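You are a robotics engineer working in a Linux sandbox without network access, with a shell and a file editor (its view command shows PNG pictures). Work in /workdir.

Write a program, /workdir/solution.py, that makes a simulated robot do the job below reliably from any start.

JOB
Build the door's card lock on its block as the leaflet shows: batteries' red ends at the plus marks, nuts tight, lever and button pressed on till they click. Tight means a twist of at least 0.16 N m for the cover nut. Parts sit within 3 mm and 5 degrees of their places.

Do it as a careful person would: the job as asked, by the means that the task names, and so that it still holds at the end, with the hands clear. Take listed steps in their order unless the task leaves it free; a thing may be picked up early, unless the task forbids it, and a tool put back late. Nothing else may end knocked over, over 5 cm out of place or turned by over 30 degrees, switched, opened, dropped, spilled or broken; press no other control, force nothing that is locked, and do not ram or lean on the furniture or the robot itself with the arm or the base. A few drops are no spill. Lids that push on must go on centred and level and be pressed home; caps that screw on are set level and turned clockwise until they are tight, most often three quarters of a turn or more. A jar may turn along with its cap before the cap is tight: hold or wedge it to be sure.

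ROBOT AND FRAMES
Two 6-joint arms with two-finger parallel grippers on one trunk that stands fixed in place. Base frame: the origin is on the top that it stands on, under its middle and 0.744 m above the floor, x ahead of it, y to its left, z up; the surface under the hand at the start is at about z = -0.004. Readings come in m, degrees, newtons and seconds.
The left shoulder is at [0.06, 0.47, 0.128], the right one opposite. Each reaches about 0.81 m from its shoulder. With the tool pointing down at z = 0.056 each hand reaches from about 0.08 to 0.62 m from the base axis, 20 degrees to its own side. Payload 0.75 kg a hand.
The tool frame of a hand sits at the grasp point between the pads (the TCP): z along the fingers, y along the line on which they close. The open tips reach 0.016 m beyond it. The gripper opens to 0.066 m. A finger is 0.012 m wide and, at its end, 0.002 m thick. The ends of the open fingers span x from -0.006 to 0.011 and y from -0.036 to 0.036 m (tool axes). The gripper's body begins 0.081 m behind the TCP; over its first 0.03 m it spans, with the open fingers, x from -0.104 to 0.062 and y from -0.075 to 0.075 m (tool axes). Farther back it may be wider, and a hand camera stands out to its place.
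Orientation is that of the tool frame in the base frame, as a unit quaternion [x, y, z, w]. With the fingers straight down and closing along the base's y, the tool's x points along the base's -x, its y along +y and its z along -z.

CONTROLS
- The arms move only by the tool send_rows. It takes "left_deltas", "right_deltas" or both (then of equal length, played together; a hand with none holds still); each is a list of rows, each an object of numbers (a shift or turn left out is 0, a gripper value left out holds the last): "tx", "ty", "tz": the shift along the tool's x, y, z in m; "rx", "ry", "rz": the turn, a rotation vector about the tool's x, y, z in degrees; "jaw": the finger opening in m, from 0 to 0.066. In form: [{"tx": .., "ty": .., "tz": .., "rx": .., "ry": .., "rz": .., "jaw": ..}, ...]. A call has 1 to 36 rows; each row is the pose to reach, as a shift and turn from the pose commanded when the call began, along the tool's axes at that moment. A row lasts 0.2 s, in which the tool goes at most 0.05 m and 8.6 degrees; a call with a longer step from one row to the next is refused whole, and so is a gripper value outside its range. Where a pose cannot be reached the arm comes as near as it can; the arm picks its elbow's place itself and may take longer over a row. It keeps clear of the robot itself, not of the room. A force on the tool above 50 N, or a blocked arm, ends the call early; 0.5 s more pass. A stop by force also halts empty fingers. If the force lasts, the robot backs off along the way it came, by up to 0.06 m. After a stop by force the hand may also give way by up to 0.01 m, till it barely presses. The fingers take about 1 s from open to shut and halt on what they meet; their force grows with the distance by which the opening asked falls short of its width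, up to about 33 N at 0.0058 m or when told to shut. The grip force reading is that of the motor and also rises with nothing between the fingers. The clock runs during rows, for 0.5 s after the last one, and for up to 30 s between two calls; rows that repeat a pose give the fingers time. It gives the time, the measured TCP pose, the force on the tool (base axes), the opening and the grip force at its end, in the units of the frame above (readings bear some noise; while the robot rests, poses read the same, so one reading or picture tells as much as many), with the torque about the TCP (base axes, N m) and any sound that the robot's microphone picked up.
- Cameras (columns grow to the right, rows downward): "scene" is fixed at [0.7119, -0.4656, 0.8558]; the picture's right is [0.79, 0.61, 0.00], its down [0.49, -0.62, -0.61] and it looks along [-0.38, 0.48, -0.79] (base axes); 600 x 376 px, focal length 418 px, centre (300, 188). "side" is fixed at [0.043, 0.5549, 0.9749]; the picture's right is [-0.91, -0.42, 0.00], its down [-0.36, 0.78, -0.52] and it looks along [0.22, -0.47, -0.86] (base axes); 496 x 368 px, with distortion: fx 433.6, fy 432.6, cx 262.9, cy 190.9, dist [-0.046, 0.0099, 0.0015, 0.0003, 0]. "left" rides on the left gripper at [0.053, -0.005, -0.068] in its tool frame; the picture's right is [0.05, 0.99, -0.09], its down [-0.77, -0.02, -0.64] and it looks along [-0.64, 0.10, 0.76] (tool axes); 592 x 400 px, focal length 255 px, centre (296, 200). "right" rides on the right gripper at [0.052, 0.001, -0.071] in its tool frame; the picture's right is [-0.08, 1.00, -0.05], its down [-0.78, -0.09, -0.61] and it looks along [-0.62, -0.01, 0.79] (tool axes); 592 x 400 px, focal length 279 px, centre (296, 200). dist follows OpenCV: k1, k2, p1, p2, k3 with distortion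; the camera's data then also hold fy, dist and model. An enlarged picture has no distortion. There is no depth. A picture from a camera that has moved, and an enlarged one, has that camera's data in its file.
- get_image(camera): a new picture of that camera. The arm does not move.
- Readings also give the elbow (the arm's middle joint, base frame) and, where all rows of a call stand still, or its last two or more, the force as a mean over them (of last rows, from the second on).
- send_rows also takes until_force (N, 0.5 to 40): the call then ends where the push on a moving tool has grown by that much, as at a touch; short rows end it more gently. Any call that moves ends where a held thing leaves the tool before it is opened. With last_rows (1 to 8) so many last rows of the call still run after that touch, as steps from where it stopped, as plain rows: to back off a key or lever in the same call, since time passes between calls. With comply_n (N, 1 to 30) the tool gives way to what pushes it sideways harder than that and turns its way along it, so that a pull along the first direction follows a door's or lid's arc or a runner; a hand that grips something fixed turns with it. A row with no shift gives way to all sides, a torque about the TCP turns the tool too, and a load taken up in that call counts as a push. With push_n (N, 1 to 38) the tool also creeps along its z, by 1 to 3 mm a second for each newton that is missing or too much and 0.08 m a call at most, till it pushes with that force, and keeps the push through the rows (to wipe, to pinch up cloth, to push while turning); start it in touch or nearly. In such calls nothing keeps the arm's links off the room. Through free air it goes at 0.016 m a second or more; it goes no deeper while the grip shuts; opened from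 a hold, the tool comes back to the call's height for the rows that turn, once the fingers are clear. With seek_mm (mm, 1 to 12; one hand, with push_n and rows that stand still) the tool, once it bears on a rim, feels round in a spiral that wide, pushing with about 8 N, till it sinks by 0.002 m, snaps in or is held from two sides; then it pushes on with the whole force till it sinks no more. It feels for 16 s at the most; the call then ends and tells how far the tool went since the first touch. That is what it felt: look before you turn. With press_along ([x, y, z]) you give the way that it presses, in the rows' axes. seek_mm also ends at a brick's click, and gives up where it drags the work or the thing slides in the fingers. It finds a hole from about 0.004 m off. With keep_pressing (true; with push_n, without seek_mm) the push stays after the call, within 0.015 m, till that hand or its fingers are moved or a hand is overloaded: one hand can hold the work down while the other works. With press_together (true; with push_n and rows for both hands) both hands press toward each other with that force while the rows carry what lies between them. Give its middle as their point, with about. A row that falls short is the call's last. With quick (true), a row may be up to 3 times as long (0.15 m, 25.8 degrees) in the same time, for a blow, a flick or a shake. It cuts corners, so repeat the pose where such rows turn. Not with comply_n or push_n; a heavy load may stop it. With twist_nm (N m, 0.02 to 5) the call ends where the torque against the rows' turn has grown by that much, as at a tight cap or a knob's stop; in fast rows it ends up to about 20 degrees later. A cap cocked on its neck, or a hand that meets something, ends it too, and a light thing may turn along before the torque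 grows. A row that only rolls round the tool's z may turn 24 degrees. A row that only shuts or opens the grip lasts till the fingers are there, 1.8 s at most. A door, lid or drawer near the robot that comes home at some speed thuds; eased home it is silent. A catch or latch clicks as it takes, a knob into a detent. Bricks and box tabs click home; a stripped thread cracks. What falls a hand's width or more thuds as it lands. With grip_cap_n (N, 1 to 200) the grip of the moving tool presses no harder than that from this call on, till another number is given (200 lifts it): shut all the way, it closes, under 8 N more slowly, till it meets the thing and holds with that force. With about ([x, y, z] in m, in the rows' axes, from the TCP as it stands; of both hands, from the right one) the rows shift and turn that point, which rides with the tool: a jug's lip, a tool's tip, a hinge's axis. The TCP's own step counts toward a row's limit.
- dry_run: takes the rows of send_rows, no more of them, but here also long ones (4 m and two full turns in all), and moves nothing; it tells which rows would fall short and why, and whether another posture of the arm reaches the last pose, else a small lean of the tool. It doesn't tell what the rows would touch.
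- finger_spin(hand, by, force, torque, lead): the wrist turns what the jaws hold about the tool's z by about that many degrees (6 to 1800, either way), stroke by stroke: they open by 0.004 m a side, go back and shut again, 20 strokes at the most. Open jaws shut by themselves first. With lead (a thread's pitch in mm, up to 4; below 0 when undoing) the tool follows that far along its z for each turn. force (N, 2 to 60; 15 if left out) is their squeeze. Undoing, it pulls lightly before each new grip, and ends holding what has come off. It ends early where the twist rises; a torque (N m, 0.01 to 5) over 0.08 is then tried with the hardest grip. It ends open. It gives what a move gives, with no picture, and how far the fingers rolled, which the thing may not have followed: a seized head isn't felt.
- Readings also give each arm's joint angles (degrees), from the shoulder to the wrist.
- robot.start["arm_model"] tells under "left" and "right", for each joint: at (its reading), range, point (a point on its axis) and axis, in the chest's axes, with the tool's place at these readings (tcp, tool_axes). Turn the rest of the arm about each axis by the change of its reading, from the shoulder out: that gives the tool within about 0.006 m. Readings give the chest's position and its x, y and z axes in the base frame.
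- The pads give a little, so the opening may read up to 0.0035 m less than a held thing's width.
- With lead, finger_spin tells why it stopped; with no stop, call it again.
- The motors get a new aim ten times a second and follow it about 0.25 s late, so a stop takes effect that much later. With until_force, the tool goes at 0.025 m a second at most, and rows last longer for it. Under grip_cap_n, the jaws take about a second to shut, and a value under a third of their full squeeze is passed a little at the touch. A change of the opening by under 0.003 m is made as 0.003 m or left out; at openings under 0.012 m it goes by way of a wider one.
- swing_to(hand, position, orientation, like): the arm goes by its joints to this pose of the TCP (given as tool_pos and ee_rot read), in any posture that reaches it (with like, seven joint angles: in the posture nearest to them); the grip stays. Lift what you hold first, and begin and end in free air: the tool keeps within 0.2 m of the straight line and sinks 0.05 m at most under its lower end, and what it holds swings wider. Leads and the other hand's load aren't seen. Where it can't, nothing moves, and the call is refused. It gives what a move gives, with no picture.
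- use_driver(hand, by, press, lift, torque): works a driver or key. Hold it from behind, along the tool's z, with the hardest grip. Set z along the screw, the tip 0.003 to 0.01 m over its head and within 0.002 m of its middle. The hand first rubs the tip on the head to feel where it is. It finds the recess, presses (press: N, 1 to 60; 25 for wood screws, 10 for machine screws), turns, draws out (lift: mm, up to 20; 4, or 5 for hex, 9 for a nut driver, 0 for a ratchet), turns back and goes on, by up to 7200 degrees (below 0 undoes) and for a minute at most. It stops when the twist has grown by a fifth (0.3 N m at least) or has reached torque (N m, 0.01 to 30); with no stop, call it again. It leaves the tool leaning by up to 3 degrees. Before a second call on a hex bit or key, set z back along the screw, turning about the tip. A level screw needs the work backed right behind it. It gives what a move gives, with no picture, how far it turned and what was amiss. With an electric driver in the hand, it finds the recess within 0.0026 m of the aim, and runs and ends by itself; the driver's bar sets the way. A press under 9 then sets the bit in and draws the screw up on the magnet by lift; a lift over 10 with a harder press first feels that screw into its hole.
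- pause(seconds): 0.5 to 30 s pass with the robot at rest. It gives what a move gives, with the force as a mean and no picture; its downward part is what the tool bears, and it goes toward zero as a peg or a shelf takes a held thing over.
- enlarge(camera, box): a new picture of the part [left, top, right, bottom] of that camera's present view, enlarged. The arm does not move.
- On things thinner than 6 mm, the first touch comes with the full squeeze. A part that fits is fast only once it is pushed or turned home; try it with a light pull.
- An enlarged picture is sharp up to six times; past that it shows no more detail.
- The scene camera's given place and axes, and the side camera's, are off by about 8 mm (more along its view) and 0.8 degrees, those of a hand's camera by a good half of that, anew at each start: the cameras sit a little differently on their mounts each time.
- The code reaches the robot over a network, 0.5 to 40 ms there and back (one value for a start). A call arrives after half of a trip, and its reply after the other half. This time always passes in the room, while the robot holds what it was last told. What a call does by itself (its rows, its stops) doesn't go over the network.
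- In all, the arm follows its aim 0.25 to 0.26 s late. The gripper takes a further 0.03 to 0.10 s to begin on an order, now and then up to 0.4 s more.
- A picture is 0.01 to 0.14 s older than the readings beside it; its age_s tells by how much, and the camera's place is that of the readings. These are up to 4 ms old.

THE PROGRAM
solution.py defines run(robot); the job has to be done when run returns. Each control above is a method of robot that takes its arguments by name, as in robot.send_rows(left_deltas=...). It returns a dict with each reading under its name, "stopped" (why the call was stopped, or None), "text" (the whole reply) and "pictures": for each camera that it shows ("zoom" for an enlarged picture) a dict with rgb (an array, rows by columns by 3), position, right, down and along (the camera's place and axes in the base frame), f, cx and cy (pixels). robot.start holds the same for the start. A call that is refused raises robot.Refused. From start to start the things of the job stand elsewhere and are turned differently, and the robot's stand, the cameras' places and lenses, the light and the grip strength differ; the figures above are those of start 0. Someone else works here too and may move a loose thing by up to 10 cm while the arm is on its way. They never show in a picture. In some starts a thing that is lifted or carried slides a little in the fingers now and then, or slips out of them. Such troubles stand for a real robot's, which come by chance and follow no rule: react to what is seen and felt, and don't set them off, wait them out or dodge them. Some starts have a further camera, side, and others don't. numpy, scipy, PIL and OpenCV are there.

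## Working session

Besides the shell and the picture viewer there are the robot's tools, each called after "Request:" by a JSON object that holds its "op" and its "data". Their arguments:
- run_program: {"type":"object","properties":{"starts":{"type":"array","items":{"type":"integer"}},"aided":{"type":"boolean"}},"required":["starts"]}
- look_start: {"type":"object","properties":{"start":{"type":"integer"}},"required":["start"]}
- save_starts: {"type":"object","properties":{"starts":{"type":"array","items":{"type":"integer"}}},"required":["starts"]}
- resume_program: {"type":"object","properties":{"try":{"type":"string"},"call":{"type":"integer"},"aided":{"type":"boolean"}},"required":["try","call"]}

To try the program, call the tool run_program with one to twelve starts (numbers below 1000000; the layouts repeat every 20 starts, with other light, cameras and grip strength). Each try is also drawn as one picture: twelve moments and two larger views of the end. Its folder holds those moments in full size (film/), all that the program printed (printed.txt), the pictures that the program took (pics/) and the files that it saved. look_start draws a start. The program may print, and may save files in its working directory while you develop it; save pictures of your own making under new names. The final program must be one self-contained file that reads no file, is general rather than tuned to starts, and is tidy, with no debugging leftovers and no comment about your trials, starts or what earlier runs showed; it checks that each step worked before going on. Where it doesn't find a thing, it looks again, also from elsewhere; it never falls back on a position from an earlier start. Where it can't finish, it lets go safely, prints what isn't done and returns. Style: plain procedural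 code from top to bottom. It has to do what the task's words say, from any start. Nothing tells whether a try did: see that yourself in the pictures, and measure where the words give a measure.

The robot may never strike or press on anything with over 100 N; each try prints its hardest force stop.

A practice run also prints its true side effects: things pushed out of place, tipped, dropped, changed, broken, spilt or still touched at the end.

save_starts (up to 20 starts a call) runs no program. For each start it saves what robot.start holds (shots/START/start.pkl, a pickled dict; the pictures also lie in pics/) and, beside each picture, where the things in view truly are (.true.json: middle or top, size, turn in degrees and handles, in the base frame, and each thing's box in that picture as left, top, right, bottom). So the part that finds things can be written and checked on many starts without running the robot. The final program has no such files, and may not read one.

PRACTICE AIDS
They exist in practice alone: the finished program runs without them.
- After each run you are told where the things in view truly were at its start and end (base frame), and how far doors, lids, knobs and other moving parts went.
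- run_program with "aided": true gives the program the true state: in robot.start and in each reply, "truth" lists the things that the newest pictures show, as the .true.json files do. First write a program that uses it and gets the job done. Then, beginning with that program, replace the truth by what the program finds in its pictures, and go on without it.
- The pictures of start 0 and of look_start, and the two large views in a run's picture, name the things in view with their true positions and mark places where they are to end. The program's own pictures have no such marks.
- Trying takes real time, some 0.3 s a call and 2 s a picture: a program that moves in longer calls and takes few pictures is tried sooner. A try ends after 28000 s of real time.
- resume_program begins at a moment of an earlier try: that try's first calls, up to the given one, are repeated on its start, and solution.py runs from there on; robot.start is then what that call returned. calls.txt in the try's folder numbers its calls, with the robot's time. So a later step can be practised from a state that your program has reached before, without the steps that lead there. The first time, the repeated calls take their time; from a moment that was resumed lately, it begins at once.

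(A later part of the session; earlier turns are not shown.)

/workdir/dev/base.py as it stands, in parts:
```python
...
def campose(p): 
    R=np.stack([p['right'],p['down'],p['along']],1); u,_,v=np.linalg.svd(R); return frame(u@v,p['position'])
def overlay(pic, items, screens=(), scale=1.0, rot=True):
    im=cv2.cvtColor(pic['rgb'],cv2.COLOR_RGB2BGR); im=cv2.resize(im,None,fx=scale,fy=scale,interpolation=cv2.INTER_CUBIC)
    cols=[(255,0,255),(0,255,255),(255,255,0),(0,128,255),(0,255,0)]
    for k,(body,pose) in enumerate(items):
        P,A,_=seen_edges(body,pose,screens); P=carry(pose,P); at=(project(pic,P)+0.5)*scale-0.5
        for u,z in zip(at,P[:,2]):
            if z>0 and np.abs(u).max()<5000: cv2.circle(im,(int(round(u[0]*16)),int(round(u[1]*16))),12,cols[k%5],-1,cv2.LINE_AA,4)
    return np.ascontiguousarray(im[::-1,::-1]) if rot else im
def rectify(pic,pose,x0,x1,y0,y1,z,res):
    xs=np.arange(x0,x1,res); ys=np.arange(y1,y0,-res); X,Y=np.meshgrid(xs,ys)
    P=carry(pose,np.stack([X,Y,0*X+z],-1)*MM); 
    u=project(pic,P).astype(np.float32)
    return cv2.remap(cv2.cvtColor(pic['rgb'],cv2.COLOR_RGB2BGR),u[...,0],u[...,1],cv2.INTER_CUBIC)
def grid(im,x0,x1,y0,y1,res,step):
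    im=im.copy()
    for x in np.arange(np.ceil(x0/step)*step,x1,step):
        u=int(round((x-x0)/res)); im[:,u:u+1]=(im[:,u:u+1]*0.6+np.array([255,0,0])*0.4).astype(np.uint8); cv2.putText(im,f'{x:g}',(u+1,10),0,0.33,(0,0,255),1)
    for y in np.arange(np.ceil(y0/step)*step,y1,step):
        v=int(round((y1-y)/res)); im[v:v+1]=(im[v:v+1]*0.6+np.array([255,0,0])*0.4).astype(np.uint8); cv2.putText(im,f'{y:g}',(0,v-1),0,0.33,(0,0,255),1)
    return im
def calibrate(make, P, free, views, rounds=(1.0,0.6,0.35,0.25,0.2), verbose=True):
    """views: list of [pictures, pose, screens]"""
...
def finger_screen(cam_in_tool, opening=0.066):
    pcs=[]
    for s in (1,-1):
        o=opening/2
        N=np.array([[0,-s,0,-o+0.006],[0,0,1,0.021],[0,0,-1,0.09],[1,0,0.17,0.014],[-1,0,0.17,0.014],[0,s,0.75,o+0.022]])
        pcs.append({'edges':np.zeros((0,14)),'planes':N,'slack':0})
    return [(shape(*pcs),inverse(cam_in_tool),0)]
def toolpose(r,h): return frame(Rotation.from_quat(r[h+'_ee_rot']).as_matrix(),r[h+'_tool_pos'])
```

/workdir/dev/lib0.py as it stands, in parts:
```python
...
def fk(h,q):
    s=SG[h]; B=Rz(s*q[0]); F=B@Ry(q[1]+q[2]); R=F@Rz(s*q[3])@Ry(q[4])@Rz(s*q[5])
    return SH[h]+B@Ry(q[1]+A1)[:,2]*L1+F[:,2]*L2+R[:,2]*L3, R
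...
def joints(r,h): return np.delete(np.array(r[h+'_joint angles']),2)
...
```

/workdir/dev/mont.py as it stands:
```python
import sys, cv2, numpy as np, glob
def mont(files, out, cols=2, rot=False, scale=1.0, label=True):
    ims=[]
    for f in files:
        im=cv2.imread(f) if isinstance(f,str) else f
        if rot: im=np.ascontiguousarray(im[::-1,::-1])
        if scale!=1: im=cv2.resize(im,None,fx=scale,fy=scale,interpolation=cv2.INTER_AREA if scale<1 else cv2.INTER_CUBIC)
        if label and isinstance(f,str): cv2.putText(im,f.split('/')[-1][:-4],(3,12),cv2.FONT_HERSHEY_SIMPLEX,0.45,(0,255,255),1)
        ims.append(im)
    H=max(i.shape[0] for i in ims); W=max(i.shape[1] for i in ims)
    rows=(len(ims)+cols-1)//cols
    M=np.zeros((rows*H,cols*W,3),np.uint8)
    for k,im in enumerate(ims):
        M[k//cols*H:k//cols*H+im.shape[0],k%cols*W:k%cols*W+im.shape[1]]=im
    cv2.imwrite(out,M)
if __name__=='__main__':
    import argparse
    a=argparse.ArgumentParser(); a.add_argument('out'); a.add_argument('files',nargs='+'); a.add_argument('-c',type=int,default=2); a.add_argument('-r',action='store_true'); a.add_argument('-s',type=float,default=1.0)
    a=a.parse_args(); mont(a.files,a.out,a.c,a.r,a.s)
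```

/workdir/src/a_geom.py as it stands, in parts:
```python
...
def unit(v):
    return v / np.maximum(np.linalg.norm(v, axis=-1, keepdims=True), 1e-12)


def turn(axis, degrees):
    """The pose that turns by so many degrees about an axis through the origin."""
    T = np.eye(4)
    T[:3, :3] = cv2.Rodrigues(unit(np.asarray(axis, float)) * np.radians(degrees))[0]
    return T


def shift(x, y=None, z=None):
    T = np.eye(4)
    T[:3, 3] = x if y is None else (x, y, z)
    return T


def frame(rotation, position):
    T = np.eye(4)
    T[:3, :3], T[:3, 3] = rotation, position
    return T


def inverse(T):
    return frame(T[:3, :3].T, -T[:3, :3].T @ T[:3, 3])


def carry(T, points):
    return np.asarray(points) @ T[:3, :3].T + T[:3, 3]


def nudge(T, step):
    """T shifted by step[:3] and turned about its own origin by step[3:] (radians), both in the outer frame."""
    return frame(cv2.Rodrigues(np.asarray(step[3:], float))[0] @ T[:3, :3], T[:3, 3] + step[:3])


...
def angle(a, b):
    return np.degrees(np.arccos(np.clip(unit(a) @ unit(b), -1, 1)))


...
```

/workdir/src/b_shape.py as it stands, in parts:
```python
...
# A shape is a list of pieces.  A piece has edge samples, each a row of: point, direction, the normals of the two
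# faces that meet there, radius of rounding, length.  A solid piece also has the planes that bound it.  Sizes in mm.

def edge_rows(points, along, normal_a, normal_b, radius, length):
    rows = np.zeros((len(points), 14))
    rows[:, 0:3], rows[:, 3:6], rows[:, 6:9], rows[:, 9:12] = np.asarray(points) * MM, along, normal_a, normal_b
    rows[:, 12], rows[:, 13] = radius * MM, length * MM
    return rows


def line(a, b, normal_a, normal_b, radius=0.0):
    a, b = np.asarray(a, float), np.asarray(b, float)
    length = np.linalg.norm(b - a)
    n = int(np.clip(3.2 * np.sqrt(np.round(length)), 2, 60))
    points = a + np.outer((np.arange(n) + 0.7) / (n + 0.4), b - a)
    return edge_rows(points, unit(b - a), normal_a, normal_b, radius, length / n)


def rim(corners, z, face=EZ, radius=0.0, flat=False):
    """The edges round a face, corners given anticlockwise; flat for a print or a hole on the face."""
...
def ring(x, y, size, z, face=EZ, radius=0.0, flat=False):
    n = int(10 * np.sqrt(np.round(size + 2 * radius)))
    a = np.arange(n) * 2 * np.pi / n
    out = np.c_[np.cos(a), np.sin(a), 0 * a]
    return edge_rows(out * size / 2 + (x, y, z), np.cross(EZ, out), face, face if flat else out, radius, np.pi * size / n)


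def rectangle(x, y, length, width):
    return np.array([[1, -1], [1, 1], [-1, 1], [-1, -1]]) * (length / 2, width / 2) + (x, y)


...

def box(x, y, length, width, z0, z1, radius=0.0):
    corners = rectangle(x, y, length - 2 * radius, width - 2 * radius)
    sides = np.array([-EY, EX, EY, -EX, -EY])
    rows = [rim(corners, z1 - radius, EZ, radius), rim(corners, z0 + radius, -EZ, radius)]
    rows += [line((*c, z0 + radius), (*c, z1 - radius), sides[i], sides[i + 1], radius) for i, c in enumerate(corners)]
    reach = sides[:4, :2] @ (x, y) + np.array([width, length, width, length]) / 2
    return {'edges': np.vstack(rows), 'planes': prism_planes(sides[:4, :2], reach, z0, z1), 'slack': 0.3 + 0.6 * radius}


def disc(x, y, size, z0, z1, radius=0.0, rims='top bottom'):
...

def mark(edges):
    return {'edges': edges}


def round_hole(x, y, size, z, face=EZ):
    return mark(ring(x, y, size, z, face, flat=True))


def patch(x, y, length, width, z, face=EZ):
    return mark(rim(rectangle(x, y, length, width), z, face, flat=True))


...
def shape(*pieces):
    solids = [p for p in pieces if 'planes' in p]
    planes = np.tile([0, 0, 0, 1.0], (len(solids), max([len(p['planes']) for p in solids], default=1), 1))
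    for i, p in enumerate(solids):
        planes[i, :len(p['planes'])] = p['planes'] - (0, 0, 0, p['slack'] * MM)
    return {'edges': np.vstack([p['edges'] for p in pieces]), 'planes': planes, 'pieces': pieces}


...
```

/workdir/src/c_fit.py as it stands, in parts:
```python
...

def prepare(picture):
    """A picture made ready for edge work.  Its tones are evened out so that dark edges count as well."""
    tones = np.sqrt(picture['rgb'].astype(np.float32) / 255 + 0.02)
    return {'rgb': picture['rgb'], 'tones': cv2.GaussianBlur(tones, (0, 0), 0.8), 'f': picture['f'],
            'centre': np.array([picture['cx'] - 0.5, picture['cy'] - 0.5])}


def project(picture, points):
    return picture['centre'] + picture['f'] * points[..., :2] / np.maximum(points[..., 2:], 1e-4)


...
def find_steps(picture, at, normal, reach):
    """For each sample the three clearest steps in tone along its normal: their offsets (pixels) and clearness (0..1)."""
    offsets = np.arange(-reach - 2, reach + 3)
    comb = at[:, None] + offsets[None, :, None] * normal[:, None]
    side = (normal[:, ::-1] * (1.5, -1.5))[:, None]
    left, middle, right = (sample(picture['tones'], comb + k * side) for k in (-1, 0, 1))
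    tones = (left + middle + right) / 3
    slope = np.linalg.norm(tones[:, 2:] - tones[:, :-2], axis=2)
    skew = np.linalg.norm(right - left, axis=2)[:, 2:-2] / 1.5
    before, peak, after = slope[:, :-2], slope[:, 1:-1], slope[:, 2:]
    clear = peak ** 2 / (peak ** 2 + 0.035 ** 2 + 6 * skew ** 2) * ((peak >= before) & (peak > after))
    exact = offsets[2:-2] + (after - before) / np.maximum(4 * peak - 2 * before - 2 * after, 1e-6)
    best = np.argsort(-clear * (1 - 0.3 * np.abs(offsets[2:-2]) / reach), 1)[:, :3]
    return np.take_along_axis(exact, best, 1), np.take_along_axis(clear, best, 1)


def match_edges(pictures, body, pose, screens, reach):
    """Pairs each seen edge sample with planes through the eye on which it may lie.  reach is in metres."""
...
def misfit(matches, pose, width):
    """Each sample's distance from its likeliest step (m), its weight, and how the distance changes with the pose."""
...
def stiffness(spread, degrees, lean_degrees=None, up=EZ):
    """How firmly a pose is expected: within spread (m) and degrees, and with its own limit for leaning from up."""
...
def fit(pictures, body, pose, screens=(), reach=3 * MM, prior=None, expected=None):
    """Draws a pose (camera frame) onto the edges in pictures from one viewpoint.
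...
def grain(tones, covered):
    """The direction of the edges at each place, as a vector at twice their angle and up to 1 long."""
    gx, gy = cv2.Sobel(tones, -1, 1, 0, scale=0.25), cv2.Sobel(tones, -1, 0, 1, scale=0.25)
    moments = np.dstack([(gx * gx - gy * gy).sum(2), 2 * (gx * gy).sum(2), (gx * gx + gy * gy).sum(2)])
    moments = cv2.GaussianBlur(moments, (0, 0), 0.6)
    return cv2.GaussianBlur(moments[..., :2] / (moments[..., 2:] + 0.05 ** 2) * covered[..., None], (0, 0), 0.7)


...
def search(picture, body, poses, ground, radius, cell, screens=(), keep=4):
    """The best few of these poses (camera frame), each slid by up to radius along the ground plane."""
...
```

```bash
cd /workdir && cat >> src/b_shape.py <<'E'
E
python3 - <<'E'
s=open('/workdir/src/b_shape.py').read()
s=s.replace('''def mark(edges):''','''def wedge(foot, head, edges=range(12)):
    """The solid between two rings of four corners each.  Edges 0-3 join the rings, 4-7 lie round the foot, 8-11 the head."""
    corners = np.array([*foot, *head], float)
    faces = [(i, (i + 1) % 4, (i + 1) % 4 + 4, i + 4) for i in range(4)] + [(0, 1, 2, 3), (4, 5, 6, 7)]
    middles = np.array([corners[list(face)].mean(0) for face in faces])
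    normals = unit(np.array([np.cross(corners[c] - corners[a], corners[d] - corners[b]) for a, b, c, d in faces]))
    normals *= np.sign(((middles - corners.mean(0)) * normals).sum(1))[:, None]
    joins = [(i, i + 4, i, (i - 1) % 4) for i in range(4)] + [(i + k, (i + 1) % 4 + k, i, 4 + k // 4) for k in (0, 4) for i in range(4)]
    rows = [line(corners[a], corners[b], normals[c], normals[d]) for a, b, c, d in (joins[i] for i in edges)]
    return {'edges': np.vstack([np.zeros((0, 14)), *rows]), 'planes': np.c_[normals, (middles * normals).sum(1) * MM], 'slack': 0.6}


def mark(edges):''')
open('/workdir/src/b_shape.py','w').write(s)
E
cat > dev/f1.py <<'E'
exec(open('/workdir/dev/base.py').read())
from scipy.optimize import least_squares
P=dict(ax=9.5,ay=0.1,bx=0.5,by=0,t=1.8,zb=16,Ax=17,Ay=0,Bx=-3.5,By=0,Cx=17,Cy=16)
keys=list(P)
def make(P,op):
    g=type('o',(),P); o=op*500; pcs=[]
    for s in (1,-1):
        foot=[(g.ax,s*(o+g.ay),16),(g.bx,s*(o+g.by),g.zb),(g.bx,s*(o+g.by+g.t),g.zb),(g.ax,s*(o+g.ay+g.t),16)]
        head=[(g.Ax,s*(o+g.Ay),-20),(g.Bx,s*(o+g.By),-20),(g.Bx,s*(o+g.Cy),-20),(g.Cx,s*(o+g.Cy),-20)]
        pcs.append(wedge(foot,head,(0,1,3,4,7)))
    return shape(*pcs)
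cams=[]
for st in (2,8,13,6):
    s,F,K,V=pickle.load(open(f'runs/011_start{st}/cal.pkl','rb'))
    for k in (0,7):
        h,r,ps=F[k]; M0=inverse(toolpose(r,h))@campose(ps[0])
        cams.append([st,h,M0,[(f[1][h+'_opening'],[prepare(p) for p in f[2]]) for f in F[k:k+5]]])
if __name__=='__main__':
    ims=[]
    for c in cams:
        op,pp=c[3][0]; body=make(P,op); X0=inverse(c[2]); best=None
        for d in np.random.default_rng(0).normal(size=(30,3))*[3,3,5]:
            X,s,_=fit(pp,body,shift(d*MM)@X0,reach=4*MM,prior=stiffness(5*MM,0.5),expected=X0)
            if best is None or s>best[1]: best=(X,s)
        c.append(best[0]); print(c[0],c[1],best[1],gap(X0,best[0])*[1e3,1e3,1e3,57,57,57])
    def poses(x): return [nudge(inverse(c[2]),x[6*i:6*i+6]*[MM,MM,MM,.01745,.01745,.01745]) for i,c in enumerate(cams)]
    x=np.r_[np.ravel([gap(inverse(c[2]),c[4])/[MM,MM,MM,.01745,.01745,.01745] for c in cams]),[P[k] for k in keys]]; x0=x.copy()
    for width in (1.5,1,0.6,0.4,0.25,0.15,0.15):
        width*=MM; Q=dict(zip(keys,x[48:])); Ms=[]
        for c,X in zip(cams,poses(x)):
            for op,pp in c[3]:
                b=make(Q,op); m=match_edges(pp,b,X,(),2.5*width); d,w,J=misfit(m,X,width)
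                Ms.append((m,d,w,J,b['edges'][m[5],:3]))
        H=np.zeros((len(x),len(x))); g=np.zeros(len(x)); n=0
        for i,(c,X) in enumerate(zip(cams,poses(x))):
            for op,pp in c[3]:
                m,d,w,J,p0=Ms[n]; n+=1; A=np.zeros((len(d),len(x))); A[:,6*i:6*i+6]=J*[MM,MM,MM,.01745,.01745,.01745]
                for j,k in enumerate(keys):
                    for e in (0.005,-0.005):
                        b=make(dict(Q,**{k:Q[k]+e}),op)
                        if len(b['edges'])==len(make(Q,op)['edges']): break
                    A[:,48+j]=(((b['edges'][m[5],:3]-p0)@X[:3,:3].T)*J[:,:3]).sum(1)/e
                W=w/(3*m[4])**2; H+=(A.T*W)@A; g+=(A.T*W)@d
        pr=np.r_[np.tile([1/3,1/3,1/5,1/.3,1/.3,1/.3],8),np.ones(len(keys))/5]**2
        x-=np.linalg.solve(H+np.diag(pr),g+pr*(x-np.r_[np.zeros(48),x0[48:]]))
        print(np.mean([m[2].mean() for m in Ms]).round(2),' '.join(f'{k}={v:.2f}' for k,v in zip(keys,x[48:])))
    print(x[:48].reshape(8,6)); Q=dict(zip(keys,x[48:]))
    pickle.dump((Q,{(c[0],c[1]):inverse(X) for c,X in zip(cams,poses(x))}),open('dev/fing.pkl','wb'))
    mont([overlay(cams[i][3][j][1][k],[(make(Q,cams[i][3][j][0]),poses(x)[i])],rot=False) for i,j,k in ((0,0,1),(3,2,1),(5,4,1),(6,0,0))],'v/a.png',2)
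E
python3 dev/f1.py
```

```text
2 left 0.3431929047283175 [ 5.47  2.07 -1.08 -0.15  0.14  0.1 ]
2 right 0.4451615747384329 [ 3.59  0.35 -0.41 -0.16 -0.03 -0.16]
8 left 0.44492838946097085 [-1.95  1.73 11.19 -0.06 -0.11  0.36]
8 right 0.46127593994574223 [ 2.77 -2.83  0.6   0.14  0.01 -0.02]
13 left 0.42248947611404536 [ 2.13  4.02  3.48 -0.17  0.05 -0.03]
13 right 0.43393938997089077 [ 1.48 -0.32 -0.59 -0.16 -0.07 -0.04]
6 left 0.4765639997087299 [ 1.95 -0.94  4.75 -0.04 -0.12 -0.19]
6 right 0.3975537133668068 [ 4.54  3.3  -1.2  -0.11  0.08 -0.3 ]
0.6 ax=8.82 ay=-0.26 bx=-1.08 by=-0.19 t=1.64 zb=16.86 Ax=16.79 Ay=-0.15 Bx=-9.19 By=1.47 Cx=15.15 Cy=18.64
0.62 ax=8.97 ay=-0.22 bx=-1.06 by=-0.16 t=1.53 zb=16.65 Ax=17.40 Ay=-0.16 Bx=-11.98 By=2.59 Cx=15.32 Cy=18.70
0.59 ax=8.98 ay=-0.13 bx=-1.03 by=-0.11 t=1.50 zb=16.33 Ax=17.69 Ay=-0.10 Bx=-13.18 By=3.13 Cx=15.60 Cy=18.22
0.57 ax=8.97 ay=-0.09 bx=-0.97 by=-0.11 t=1.49 zb=16.12 Ax=17.82 Ay=-0.07 Bx=-13.73 By=3.38 Cx=15.73 Cy=18.02
0.53 ax=8.95 ay=-0.06 bx=-0.95 by=-0.11 t=1.49 zb=16.00 Ax=17.88 Ay=-0.08 Bx=-13.85 By=3.45 Cx=15.78 Cy=17.91
0.47 ax=8.93 ay=-0.04 bx=-0.92 by=-0.11 t=1.50 zb=15.89 Ax=17.93 Ay=-0.11 Bx=-13.79 By=3.44 Cx=15.77 Cy=17.88
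0.47 ax=8.92 ay=-0.02 bx=-0.91 by=-0.11 t=1.50 zb=15.84 Ax=17.96 Ay=-0.13 Bx=-13.76 By=3.43 Cx=15.76 Cy=17.87
[[ 6.59  1.31 -3.02  0.02  0.18 -0.38]
 [ 3.11  0.19 -1.8   0.05  0.06 -0.29]
 [-1.88  1.35 10.44  0.13 -0.15  0.26]
 [ 2.66 -3.4   0.37  0.04  0.09 -0.04]
 [ 2.03  3.57  2.99 -0.03  0.22 -0.01]
 [ 0.93 -0.56 -2.13 -0.08  0.14 -0.19]
 [ 1.55 -1.23  3.27 -0.04 -0.12 -0.35]
 [ 4.28  3.25 -5.65 -0.03 -0.05 -0.11]]
```

View /workdir/v/a.png

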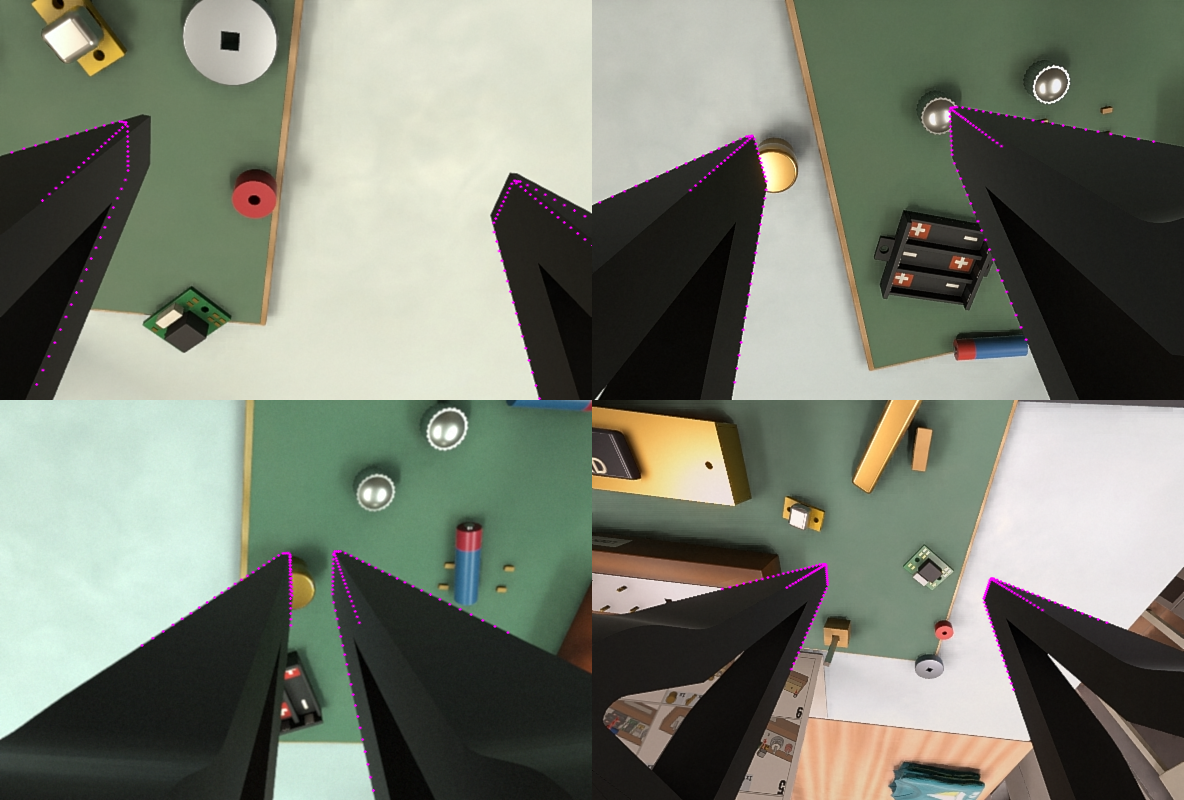

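```bash
cd /workdir && python3 - <<'E'
s=open('dev/f1.py').read()
s=s.replace("P=dict(ax=9.5,ay=0.1,bx=0.5,by=0,t=1.8,zb=16,Ax=17,Ay=0,Bx=-3.5,By=0,Cx=17,Cy=16)","P=dict(ax=9,ay=0,bx=-1,by=0,t=1.5,zb=16,Ax=17.5,Ay=0,Bx=-8.5,By=1,Cx=16,Cy=18)")
s=s.replace("""        for d in np.random.default_rng(0).normal(size=(30,3))*[3,3,5]:
            X,s,_=fit(pp,body,shift(d*MM)@X0,reach=4*MM,prior=stiffness(5*MM,0.5),expected=X0)""","""        G=frame(np.diag([1.,-1,-1]),carry(X0,(0,0,0.012)))
        for sc,Y in search(pp[1],body,[shift(0,0,d*MM)@X0 for d in range(-18,19,2)],G,0.014,0.5*MM,keep=8):
            X,s,_=fit(pp,body,Y,reach=2*MM,prior=stiffness(10*MM,0.5),expected=X0)""")
open('dev/f1.py','w').write(s)
E
python3 dev/f1.py
```

```text
2 left 0.5987786496925092 [ 8.61 -0.46  3.83  0.22 -0.03 -0.06]
2 right 0.6102699475675811 [ 3.01  0.3  -1.55  0.22  0.29 -0.31]
8 left 0.6587010883210271 [-2.09  1.4  10.56  0.16  0.15  0.39]
8 right 0.7610961078578852 [ 2.85 -3.3   0.3   0.07 -0.25 -0.09]
13 left 0.6917009068207824 [ 2.02  3.67  3.15  0.12  0.26 -0.02]
13 right 0.6438296549526571 [ 0.88 -0.44 -2.01  0.04  0.3  -0.23]
6 left 0.7338481101824748 [ 1.45 -1.13  3.32  0.05  0.03 -0.38]
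6 right 0.6421666846387204 [ 4.89 -1.49 13.22  0.07  0.27 -0.37]
0.73 ax=8.70 ay=-0.13 bx=-1.48 by=-0.09 t=1.46 zb=16.76 Ax=17.69 Ay=-0.02 Bx=-13.11 By=2.81 Cx=15.47 Cy=17.92
0.76 ax=8.71 ay=-0.06 bx=-1.23 by=-0.13 t=1.46 zb=16.17 Ax=17.74 Ay=0.24 Bx=-14.26 By=3.46 Cx=15.58 Cy=17.77
0.74 ax=8.69 ay=-0.03 bx=-1.17 by=-0.13 t=1.46 zb=15.96 Ax=17.71 Ay=0.32 Bx=-14.29 By=3.52 Cx=15.59 Cy=17.74
0.7 ax=8.67 ay=-0.01 bx=-1.16 by=-0.12 t=1.47 zb=15.87 Ax=17.71 Ay=0.31 Bx=-14.25 By=3.52 Cx=15.58 Cy=17.75
0.64 ax=8.66 ay=-0.01 bx=-1.16 by=-0.12 t=1.49 zb=15.85 Ax=17.74 Ay=0.27 Bx=-14.22 By=3.51 Cx=15.56 Cy=17.78
0.58 ax=8.65 ay=-0.02 bx=-1.18 by=-0.11 t=1.52 zb=15.88 Ax=17.74 Ay=0.24 Bx=-14.18 By=3.49 Cx=15.53 Cy=17.83
0.58 ax=8.65 ay=-0.02 bx=-1.19 by=-0.11 t=1.52 zb=15.89 Ax=17.74 Ay=0.23 Bx=-14.17 By=3.48 Cx=15.52 Cy=17.85
[[ 8.63 -0.77  3.54  0.08  0.06 -0.03]
 [ 3.1  -0.01 -1.99  0.05  0.04 -0.28]
 [-1.86  1.16 10.27  0.13 -0.15  0.26]
 [ 2.63 -3.61  0.2   0.05  0.1  -0.04]
 [ 2.03  3.37  2.82 -0.03  0.19 -0.  ]
 [ 0.92 -0.77 -2.29 -0.08  0.16 -0.18]
 [ 1.56 -1.43  3.07 -0.05 -0.11 -0.36]
 [ 4.91 -1.79 12.81 -0.15  0.1  -0.37]]
```

```bash
cd /workdir && cat > dev/t.py <<'E'
exec(open('/workdir/dev/base.py').read())
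views=pickle.load(open('dev/blockviews2.pkl','rb'))
Z=[v for v in views if len(v[0])==2]
def tiltof(v):
    e=inverse(v[1])[:3,3]; ax=inverse(v[1])[:3,:3]@np.array([(296-v[0][1]['cx'])/v[0][1]['f'],(200-v[0][1]['cy'])/v[0][1]['f'],1]); p=e-ax*e[2]/ax[2]
    return p[0]*1000,angle(-ax,EZ)
print([(i,v[3][0],*np.round(tiltof(v)).astype(int).tolist()) for i,v in enumerate(Z)])
pick=[]
for x in (-120,-50,20,120):
    c=sorted([v for v in Z if abs(tiltof(v)[0]-x)<45],key=lambda v:-tiltof(v)[1]); pick+=c[:1]
mont([cv2.cvtColor(v[0][1]['rgb'],cv2.COLOR_RGB2BGR) for v in pick],'v/a.png',2,rot=True,scale=1.3)
E
python3 dev/t.py
```

```text
[(0, 2, -111, 14), (1, 2, -113, 35), (2, 2, -115, 32), (3, 2, -43, 39), (4, 2, -42, 37), (5, 2, -44, 26), (6, 2, 22, 11), (7, 2, 27, 16), (8, 2, 27, 21), (9, 2, 125, 31), (10, 2, 127, 3), (11, 2, 124, 40), (12, 8, -125, 1), (13, 8, -127, 8), (14, 8, -123, 32), (15, 8, -53, 1), (16, 8, -57, 42), (17, 8, -53, 3), (18, 8, 15, 13), (19, 8, 17, 30), (20, 8, 11, 34), (21, 8, 126, 30), (22, 8, 113, 32), (23, 8, 110, 30), (24, 13, -127, 37), (25, 13, -119, 15), (26, 13, -118, 2), (27, 13, -49, 8), (28, 13, -55, 31), (29, 13, -51, 27), (30, 13, 21, 3), (31, 13, 16, 28), (32, 13, 21, 9), (33, 13, 113, 6), (34, 13, 114, 16), (35, 13, 113, 7), (36, 6, -112, 12), (37, 6, -112, 14), (38, 6, -112, 2), (39, 6, -37, 43), (40, 6, -41, 20), (41, 6, -43, 24), (42, 6, 53, 12), (43, 6, 15, 36), (44, 6, 15, 12), (45, 6, 108, 25), (46, 6, 114, 21), (47, 6, 114, 3)]
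```

View /workdir/v/a.png

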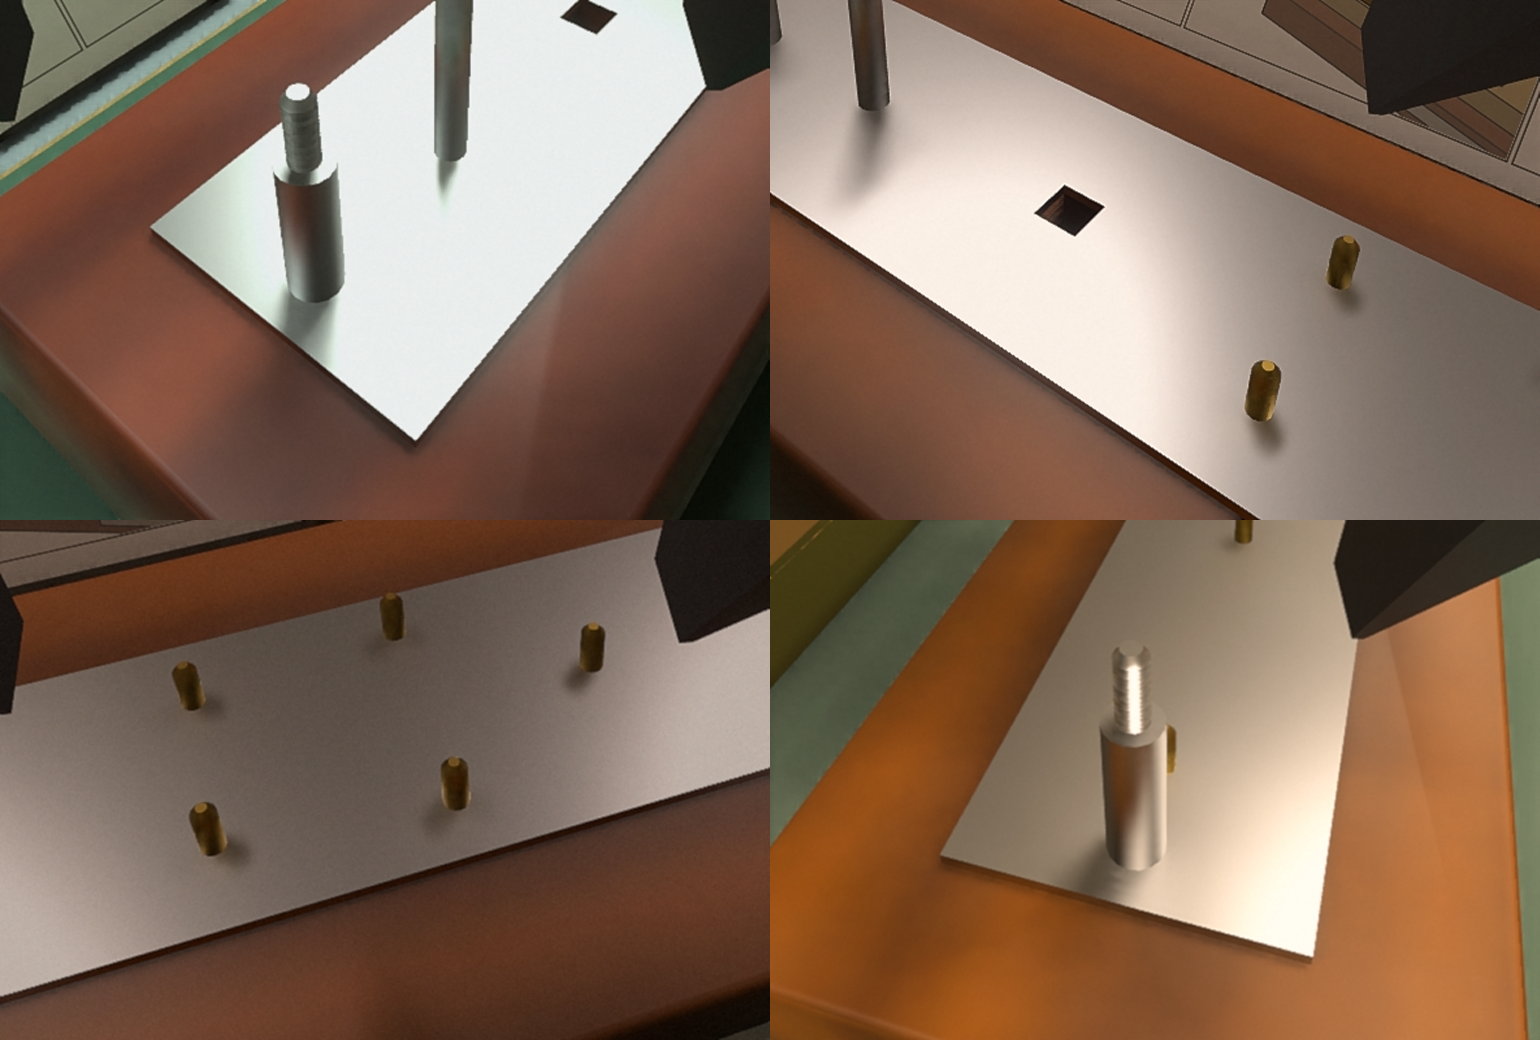

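```bash
cd /workdir && python3 - <<'E'
s=open('src/c_fit.py').read()
s=s.replace('''    """A picture made ready for edge work.  Its tones are evened out so that dark edges count as well."""
    tones = np.sqrt(picture['rgb'].astype(np.float32) / 255 + 0.02)
''','''    """A picture made ready for edge work."""
    tones = picture['rgb'].astype(np.float32) / 255
''')
s=s.replace('''    clear = peak ** 2 / (peak ** 2 + 0.035 ** 2 + 6 * skew ** 2) * ((peak >= before) & (peak > after))''','''    faint = 0.07 ** 2 * (tones[:, 2:-2].mean(2) + 0.02)
    clear = peak ** 2 / (peak ** 2 + faint + 6 * skew ** 2) * ((peak >= before) & (peak > after))''')
s=s.replace('''    gx, gy = cv2.Sobel(tones, -1, 1, 0, scale=0.25), cv2.Sobel(tones, -1, 0, 1, scale=0.25)
''','''    tones = np.sqrt(tones + 0.02)
    gx, gy = cv2.Sobel(tones, -1, 1, 0, scale=0.25), cv2.Sobel(tones, -1, 0, 1, scale=0.25)
''')
open('src/c_fit.py','w').write(s)
E
cat > dev/m4.py <<'E'
exec(open('/workdir/dev/base.py').read())
views=pickle.load(open('dev/blockviews2.pkl','rb'))
P=dict(L=292.7,W=55.4,t=2,hx=-55,hs=8.6,s1=-136,s2=136,sd=9,sh=29,td=5,th=43,tt=3,bx=-102,bd=6,bh=50,bt=3,mx=-12,my=14,cx=24,cy=18,h1=54,h2=121,pd=4,pt=9,ptd=2,H=40,r=1.5,WL=340,WW=110)
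def make(P):
    g=type('o',(),P)
    pcs=[box(0,0,g.WL,g.WW,-g.t-g.H,-g.t,g.r),box(0,0,g.L,g.W,-g.t,0),patch(g.hx,0,g.hs,g.hs,0),disc(g.bx,0,g.bd,0,g.bh-2,rims='bottom'),round_hole(g.bx,0,g.bt,g.bh)]
    for x in (g.s1,g.s2): pcs+=[disc(x,0,g.sd,0,g.sh),disc(x,0,g.td,g.sh,g.th-2,rims=''),round_hole(x,0,g.tt,g.th)]
    for x,y in ((g.mx,g.my),(g.mx,-g.my),(g.cx,g.cy),(g.cx,-g.cy),(g.h1,0),(g.h2,0)): pcs+=[disc(x,y,g.pd,0,g.pt-2,rims='bottom'),round_hole(x,y,g.ptd,g.pt)]
    return shape(*pcs)
if __name__=='__main__':
    Z=[[[prepare(p) for p in v[0]]]+v[1:] for v in views if len(v[0])==2 and v[8]>0.5]
    Q=calibrate(make,P,[k for k in P if k not in('bh','bt','WL')],Z,(1,0.6,0.4,0.25,0.2,0.15))
    N=[[[prepare(v[0][0])]]+v[1:] for v in views if v[8]>0.45]
    calibrate(make,Q,[k for k in P if k not in('bh','bt','WL','tt','ptd','th','pt')],N,(0.6,0.4,0.3,0.3))
    ims=[]
    for v in Z:
        e=inverse(v[1])[:3,3]; p=project(v[0][1],carry(v[1],np.array([-0.102,0,0.052])))
        if (p>20).all() and (p<(570,380)).all() and abs(e[1])>0.06:
            G=v[1]@turn(EX,90); ims.append(grid(rectify(v[0][1],G,-150,-90,0,70,0,0.16),-150,-90,0,70,0.16,10))
    mont(ims[:4],'v/a.png',4)
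E
python3 dev/m4.py
```

```text
share [0.53 0.62 0.66 0.77] 47 L=292.26(0.12) W=55.17(0.04) t=1.89(0.07) hx=-55.10(0.07) hs=8.49(0.04) s1=-136.06(0.07) s2=136.03(0.08) sd=8.84(0.03) sh=27.60(0.22) td=4.90(0.04) th=41.06(0.21) tt=2.94(0.05) bx=-102.10(0.07) bd=5.80(0.04) mx=-12.10(0.07) my=13.99(0.02) cx=23.88(0.08) cy=18.00(0.03) h1=53.38(0.08) h2=120.56(0.08) pd=3.79(0.02) pt=8.92(0.06) ptd=1.57(0.03) H=42.37(0.41) r=1.90(0.21) WW=109.97(0.09)
share [0.45 0.55 0.59 0.76] 151 L=292.22(0.13) W=55.49(0.05) t=0.41(0.07) hx=-55.03(0.08) hs=7.95(0.07) s1=-136.00(0.08) s2=135.96(0.08) sd=8.53(0.05) sh=25.76(0.12) td=4.70(0.07) bx=-102.07(0.08) bd=5.34(0.06) mx=-12.07(0.07) my=14.01(0.04) cx=23.94(0.07) cy=18.02(0.04) h1=53.46(0.08) h2=120.49(0.09) pd=3.33(0.03) H=45.24(0.20) r=4.64(0.21) WW=110.35(0.09)
```

View /workdir/v/a.png

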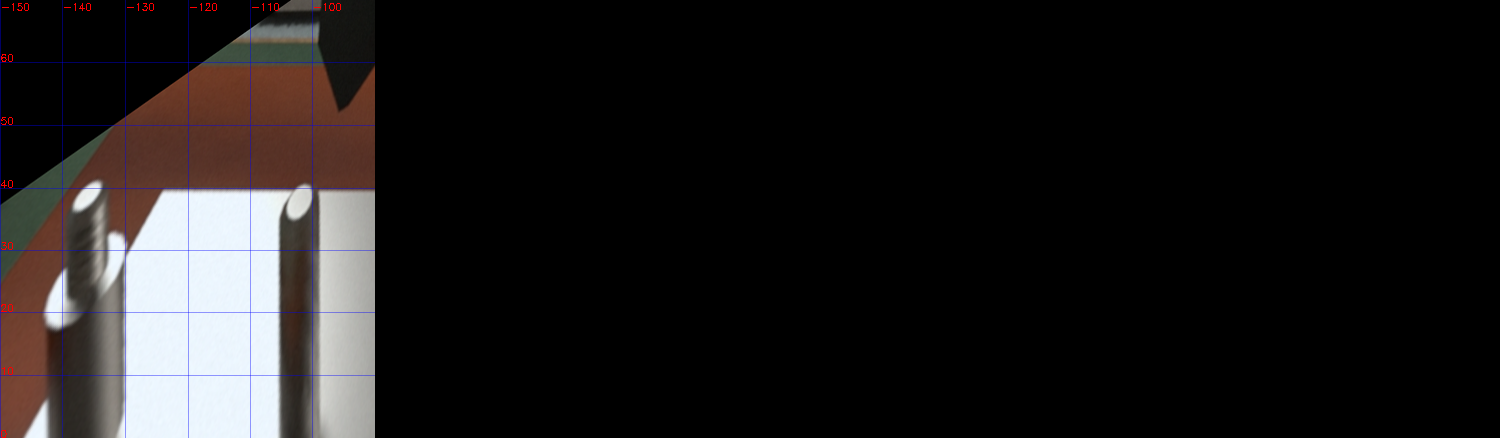

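```bash
cd /workdir && python3 - <<'E'
s=open('src/b_shape.py').read()
s=s.replace("faces that meet there, radius of rounding, length.","faces that meet there, radius of rounding.")
s=s.replace("def edge_rows(points, along, normal_a, normal_b, radius, length):\n    rows = np.zeros((len(points), 14))","def edge_rows(points, along, normal_a, normal_b, radius):\n    rows = np.zeros((len(points), 13))")
s=s.replace("    rows[:, 12], rows[:, 13] = radius * MM, length * MM\n","    rows[:, 12] = radius * MM\n")
s=s.replace("normal_a, normal_b, radius, length / n)","normal_a, normal_b, radius)").replace("radius, np.pi * size / n)","radius)").replace("np.zeros((0, 14))","np.zeros((0, 13))")
s=s.replace('''def box(x, y, length, width, z0, z1, radius=0.0):
    corners = rectangle(x, y, length - 2 * radius, width - 2 * radius)
    sides = np.array([-EY, EX, EY, -EX, -EY])
    rows = [rim(corners, z1 - radius, EZ, radius), rim(corners, z0 + radius, -EZ, radius)]
    rows += [line((*c, z0 + radius), (*c, z1 - radius), sides[i], sides[i + 1], radius) for i, c in enumerate(corners)]
''','''def box(x, y, length, width, z0, z1, radius=0.0, rims='top bottom sides'):
    corners = rectangle(x, y, length - 2 * radius, width - 2 * radius)
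    sides = np.array([-EY, EX, EY, -EX, -EY])
    rows = [np.zeros((0, 13))]
    if 'top' in rims:
        rows.append(rim(corners, z1 - radius, EZ, radius))
    if 'bottom' in rims:
        rows.append(rim(corners, z0 + radius, -EZ, radius))
    if 'sides' in rims:
        rows += [line((*c, z0 + radius), (*c, z1 - radius), sides[i], sides[i + 1], radius) for i, c in enumerate(corners)]
''')
open('src/b_shape.py','w').write(s)
s=open('dev/base.py').read().replace('np.zeros((0,14))','np.zeros((0,13))'); open('dev/base.py','w').write(s)
s=open('src/c_fit.py').read()
s=s.replace("tones = picture['rgb'].astype(np.float32) / 255\n","tones = (picture['rgb'].astype(np.float32) / 255) ** GAMMA\n")
s=s.replace("faint = 0.07 ** 2 * (tones[:, 2:-2].mean(2) + 0.02)","faint = (0.07 * GAMMA) ** 2 * (tones[:, 2:-2].mean(2) + 0.04 ** GAMMA) ** (2 - 1 / GAMMA)")
s=s.replace("tones = np.sqrt(tones + 0.02)","tones = (tones + 0.02 ** GAMMA) ** (0.5 / GAMMA)")
s=s.replace("def prepare(picture):","GAMMA = 1.0\n\n\ndef prepare(picture):")
open('src/c_fit.py','w').write(s)
E
cat > dev/m4.py <<'E'
exec(open('/workdir/dev/base.py').read())
from lib0 import fk, joints
from scipy.optimize import least_squares
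views=pickle.load(open('dev/blockviews2.pkl','rb')); mounts=pickle.load(open('dev/fing.pkl','rb'))[1]
P=dict(L=292,W=55,t=2,hx=-55,hs=8.6,s1=-136,s2=136,sd=9,sh=27.6,td=5,th=41,tt=3,bx=-102,bd=6,bh=40,bt=3,mx=-12,my=14,cx=24,cy=18,h1=53.5,h2=120.5,pd=4,pt=9,ptd=1.6,H=40,r=2,WL=340,WW=110)
def make(P,rims='top sides'):
    g=type('o',(),P)
    pcs=[box(0,0,g.WL,g.WW,-g.t-g.H,-g.t,g.r,rims),box(0,0,g.L,g.W,-g.t,0,0,'top'),patch(g.hx,0,g.hs,g.hs,0),disc(g.bx,0,g.bd,0,g.bh-2,rims='bottom'),round_hole(g.bx,0,g.bt,g.bh)]
    for x in (g.s1,g.s2): pcs+=[disc(x,0,g.sd,0,g.sh),disc(x,0,g.td,g.sh,g.th-2,rims=''),round_hole(x,0,g.tt,g.th)]
    for x,y in ((g.mx,g.my),(g.mx,-g.my),(g.cx,g.cy),(g.cx,-g.cy),(g.h1,0),(g.h2,0)): pcs+=[disc(x,y,g.pd,0,g.pt-2,rims='bottom'),round_hole(x,y,g.ptd,g.pt)]
    return shape(*pcs)
def FK(h,q): p,R=fk(h,q); return frame(R,p)
def kin(L):
    E=[];X=[]
    for st in (2,8,13,6):
        D=[(v[4],joints(v[5],v[4]),mounts[st,v[4]],v[1]) for v in L if v[3][0]==st]; B0=[v for v in L if v[3][0]==st][0][7]
        def res(x,pr=True):
            B=nudge(B0,np.r_[x[24:27]*MM,0,0,np.radians(x[27])]); out=[]
            for h,q,m,X in D:
                y=x[:12] if h=='left' else x[12:24]
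                C=FK(h,q+y[:6])@m@nudge(np.eye(4),np.r_[y[6:9]*MM,np.radians(y[9:12])]); g=gap(B,C@X); out.append(np.r_[g[:3]/MM,np.degrees(g[3:])*4])
            if not pr: return np.array(out)/[1,1,1,4,4,4]
            w=np.r_[np.ones(6)/2,np.ones(3)/2,np.ones(3)/.4]
            return np.r_[np.ravel(out),x[:12]*w,x[12:24]*w,x[24:27]/0.5,x[27]/0.5]
        r=least_squares(res,np.zeros(28),loss='soft_l1',f_scale=2); E.append(res(r.x,False)); X+=[r.x[6:12],r.x[18:24]]
    print('  kin rms',np.sqrt((np.vstack(E)**2).mean(0)),'mount mean',np.mean(X,0),'sd',np.std(X,0))
if __name__=='__main__':
  for GAMMA in (1.0,1.6,2.2):
    print('gamma',GAMMA)
    Z=[[[prepare(p) for p in v[0]]]+v[1:] for v in views if len(v[0])==2 and v[8]>0.5]
    Q=calibrate(make,P,'L W hs sd sh th bd bh bt pd pt r WW t'.split(),Z,(1,0.6,0.4,0.25,0.2,0.15))
    N=[[[prepare(v[0][0])]]+v[1:] for v in views if v[8]>0.45]
    calibrate(make,Q,'L W hs sd bd pd WW'.split(),N,(0.6,0.4,0.3,0.3))
    for rims in ('top sides','top sides bottom'):
        b=make(dict(P,sh=Q['sh'],th=Q['th'],bh=Q['bh']),rims)
        for v in N: v[1]=fit(v[0],b,v[1],v[2],reach=2*MM)[0]
        kin(N)
E
python3 dev/m4.py
```

```text
gamma 1.0
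share [0.56 0.68 0.7  0.81] 47 L=292.18(0.06) W=55.20(0.03) hs=8.50(0.04) sd=8.90(0.03) sh=25.87(0.08) th=38.92(0.08) bd=5.84(0.03) bh=38.01(0.10) bt=3.59(0.05) pd=3.78(0.02) pt=8.94(0.05) r=1.64(0.33) WW=109.93(0.08) t=2.01(0.19)
share [0.45 0.56 0.6  0.75] 151 L=292.54(0.08) W=55.50(0.04) hs=7.95(0.07) sd=8.58(0.05) bd=5.35(0.06) pd=3.33(0.03) WW=109.74(0.07)
  kin rms [0.54 0.63 0.86 0.23 0.3  0.11] mount mean [ 0.01 -1.21  1.21 -0.21 -0.03 -0.03] sd [0.46 0.51 0.56 0.06 0.11 0.15]
  kin rms [0.54 0.62 0.76 0.2  0.27 0.12] mount mean [ 0.01 -1.46  1.21 -0.27 -0.03 -0.03] sd [0.45 0.56 0.57 0.07 0.11 0.14]
gamma 1.6
share [0.55 0.69 0.72 0.81] 47 L=292.17(0.06) W=55.15(0.03) hs=8.59(0.04) sd=8.91(0.03) sh=25.89(0.08) th=38.92(0.08) bd=5.87(0.03) bh=38.01(0.10) bt=3.57(0.05) pd=3.85(0.02) pt=8.98(0.05) r=1.56(0.33) WW=109.82(0.09) t=2.03(0.19)
share [0.44 0.57 0.61 0.76] 151 L=292.49(0.08) W=55.40(0.04) hs=8.19(0.07) sd=8.63(0.05) bd=5.46(0.05) pd=3.45(0.03) WW=109.63(0.07)
  kin rms [0.53 0.62 0.8  0.21 0.27 0.11] mount mean [ 0.04 -1.14  1.22 -0.18 -0.03 -0.03] sd [0.37 0.51 0.53 0.06 0.1  0.15]
  kin rms [0.54 0.63 0.77 0.19 0.27 0.11] mount mean [ 0.03 -1.37  1.17 -0.24 -0.04 -0.04] sd [0.36 0.54 0.56 0.08 0.1  0.14]
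gamma 2.2
share [0.52 0.68 0.72 0.81] 47 L=292.15(0.06) W=55.12(0.03) hs=8.65(0.04) sd=8.93(0.03) sh=25.90(0.08) th=38.91(0.08) bd=5.91(0.03) bh=38.00(0.10) bt=3.56(0.05) pd=3.91(0.02) pt=9.01(0.05) r=1.54(0.34) WW=109.70(0.09) t=2.04(0.20)
share [0.43 0.58 0.61 0.76] 151 L=292.43(0.08) W=55.31(0.04) hs=8.35(0.06) sd=8.69(0.05) bd=5.56(0.05) pd=3.53(0.03) WW=109.48(0.07)
  kin rms [0.53 0.63 0.81 0.2  0.25 0.1 ] mount mean [ 0.03 -1.19  1.21 -0.18 -0.03 -0.03] sd [0.29 0.51 0.54 0.07 0.09 0.14]
  kin rms [0.53 0.65 0.82 0.2  0.3  0.11] mount mean [ 0.04 -1.39  1.14 -0.24 -0.04 -0.04] sd [0.31 0.49 0.56 0.09 0.1  0.13]
```

```bash
cd /workdir && sed -i 's/^GAMMA = 1.0/GAMMA = 2.0/' src/c_fit.py && cat > dev/t.py <<'E'
exec(open('/workdir/dev/m4.py').read().split("if __name__")[0])
P.update(sh=26,th=39,bh=38,bt=3.6,H=44,r=1.5,hs=8.7)
N=[[[prepare(v[0][0])]]+v[1:] for v in views if v[8]>0.45]
for v in N: v[7]=shift(0,0,0.004)@v[7]
print(calibrate(lambda P:make(P,'top sides bottom'),P,['H'],N,(0.6,0.4,0.3,0.3))['H'])
for rims in ('top sides','top sides bottom'):
    b=make(P,rims)
    for v in N: v[1]=fit(v[0],b,v[1],v[2],reach=2*MM)[0]
    kin(N)
ims=[]
for st in (2,8,13,6):
    s,S,V,T=pickle.load(open(f'runs/013_start{st}/parts.pkl','rb'))
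    from collections import Counter; print(Counter(v[0] for v in V))
s,S,V,T=pickle.load(open(f'runs/013_start8/parts.pkl','rb'))
def obl(v): return angle(campose(v[4][0])[:3,3]-np.array(v[1]['centre']),EZ)
for nm in ('spring cassette','clutch wheel','bolt bush','lock motor','reader circuit','battery holder'):
    L=sorted([v for v in V if v[0]==nm],key=obl); ims+=[cv2.cvtColor(v[4][1]['rgb'],cv2.COLOR_RGB2BGR)[:,76:-76] for v in (L[0],L[-1])]
mont(ims,'v/a.png',4,rot=True,scale=0.9)
E
python3 dev/t.py
```

```text
share [0.44 0.53 0.56 0.69] 151 H=42.07(0.17)
42.0708679781425
  kin rms [0.48 0.58 0.82 0.2  0.29 0.09] mount mean [ 0.08 -0.3   0.06 -0.22 -0.03 -0.03] sd [0.21 0.39 0.54 0.08 0.08 0.13]
  kin rms [0.47 0.55 0.74 0.17 0.29 0.08] mount mean [ 0.07  0.24 -0.28 -0.16 -0.03 -0.03] sd [0.2  0.41 0.73 0.11 0.08 0.12]
Counter({'cover nut': 8, 'lock battery': 6, 'spring cassette': 4, 'clutch wheel': 4, 'bolt bush': 4, 'lock motor': 4, 'reader circuit': 4, 'lock lever': 4, 'battery holder': 4, 'bolt button': 4})
Counter({'cover nut': 8, 'lock battery': 6, 'spring cassette': 4, 'clutch wheel': 4, 'bolt bush': 4, 'lock motor': 4, 'reader circuit': 4, 'lock lever': 4, 'battery holder': 4, 'bolt button': 4})
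Counter({'cover nut': 8, 'lock battery': 6, 'spring cassette': 4, 'clutch wheel': 4, 'bolt bush': 4, 'reader circuit': 4, 'lock lever': 4, 'battery holder': 4, 'bolt button': 4})
Counter({'cover nut': 8, 'lock battery': 6, 'spring cassette': 4, 'clutch wheel': 4, 'bolt bush': 4, 'lock motor': 4, 'reader circuit': 4, 'lock lever': 4, 'battery holder': 4, 'bolt button': 4})
```

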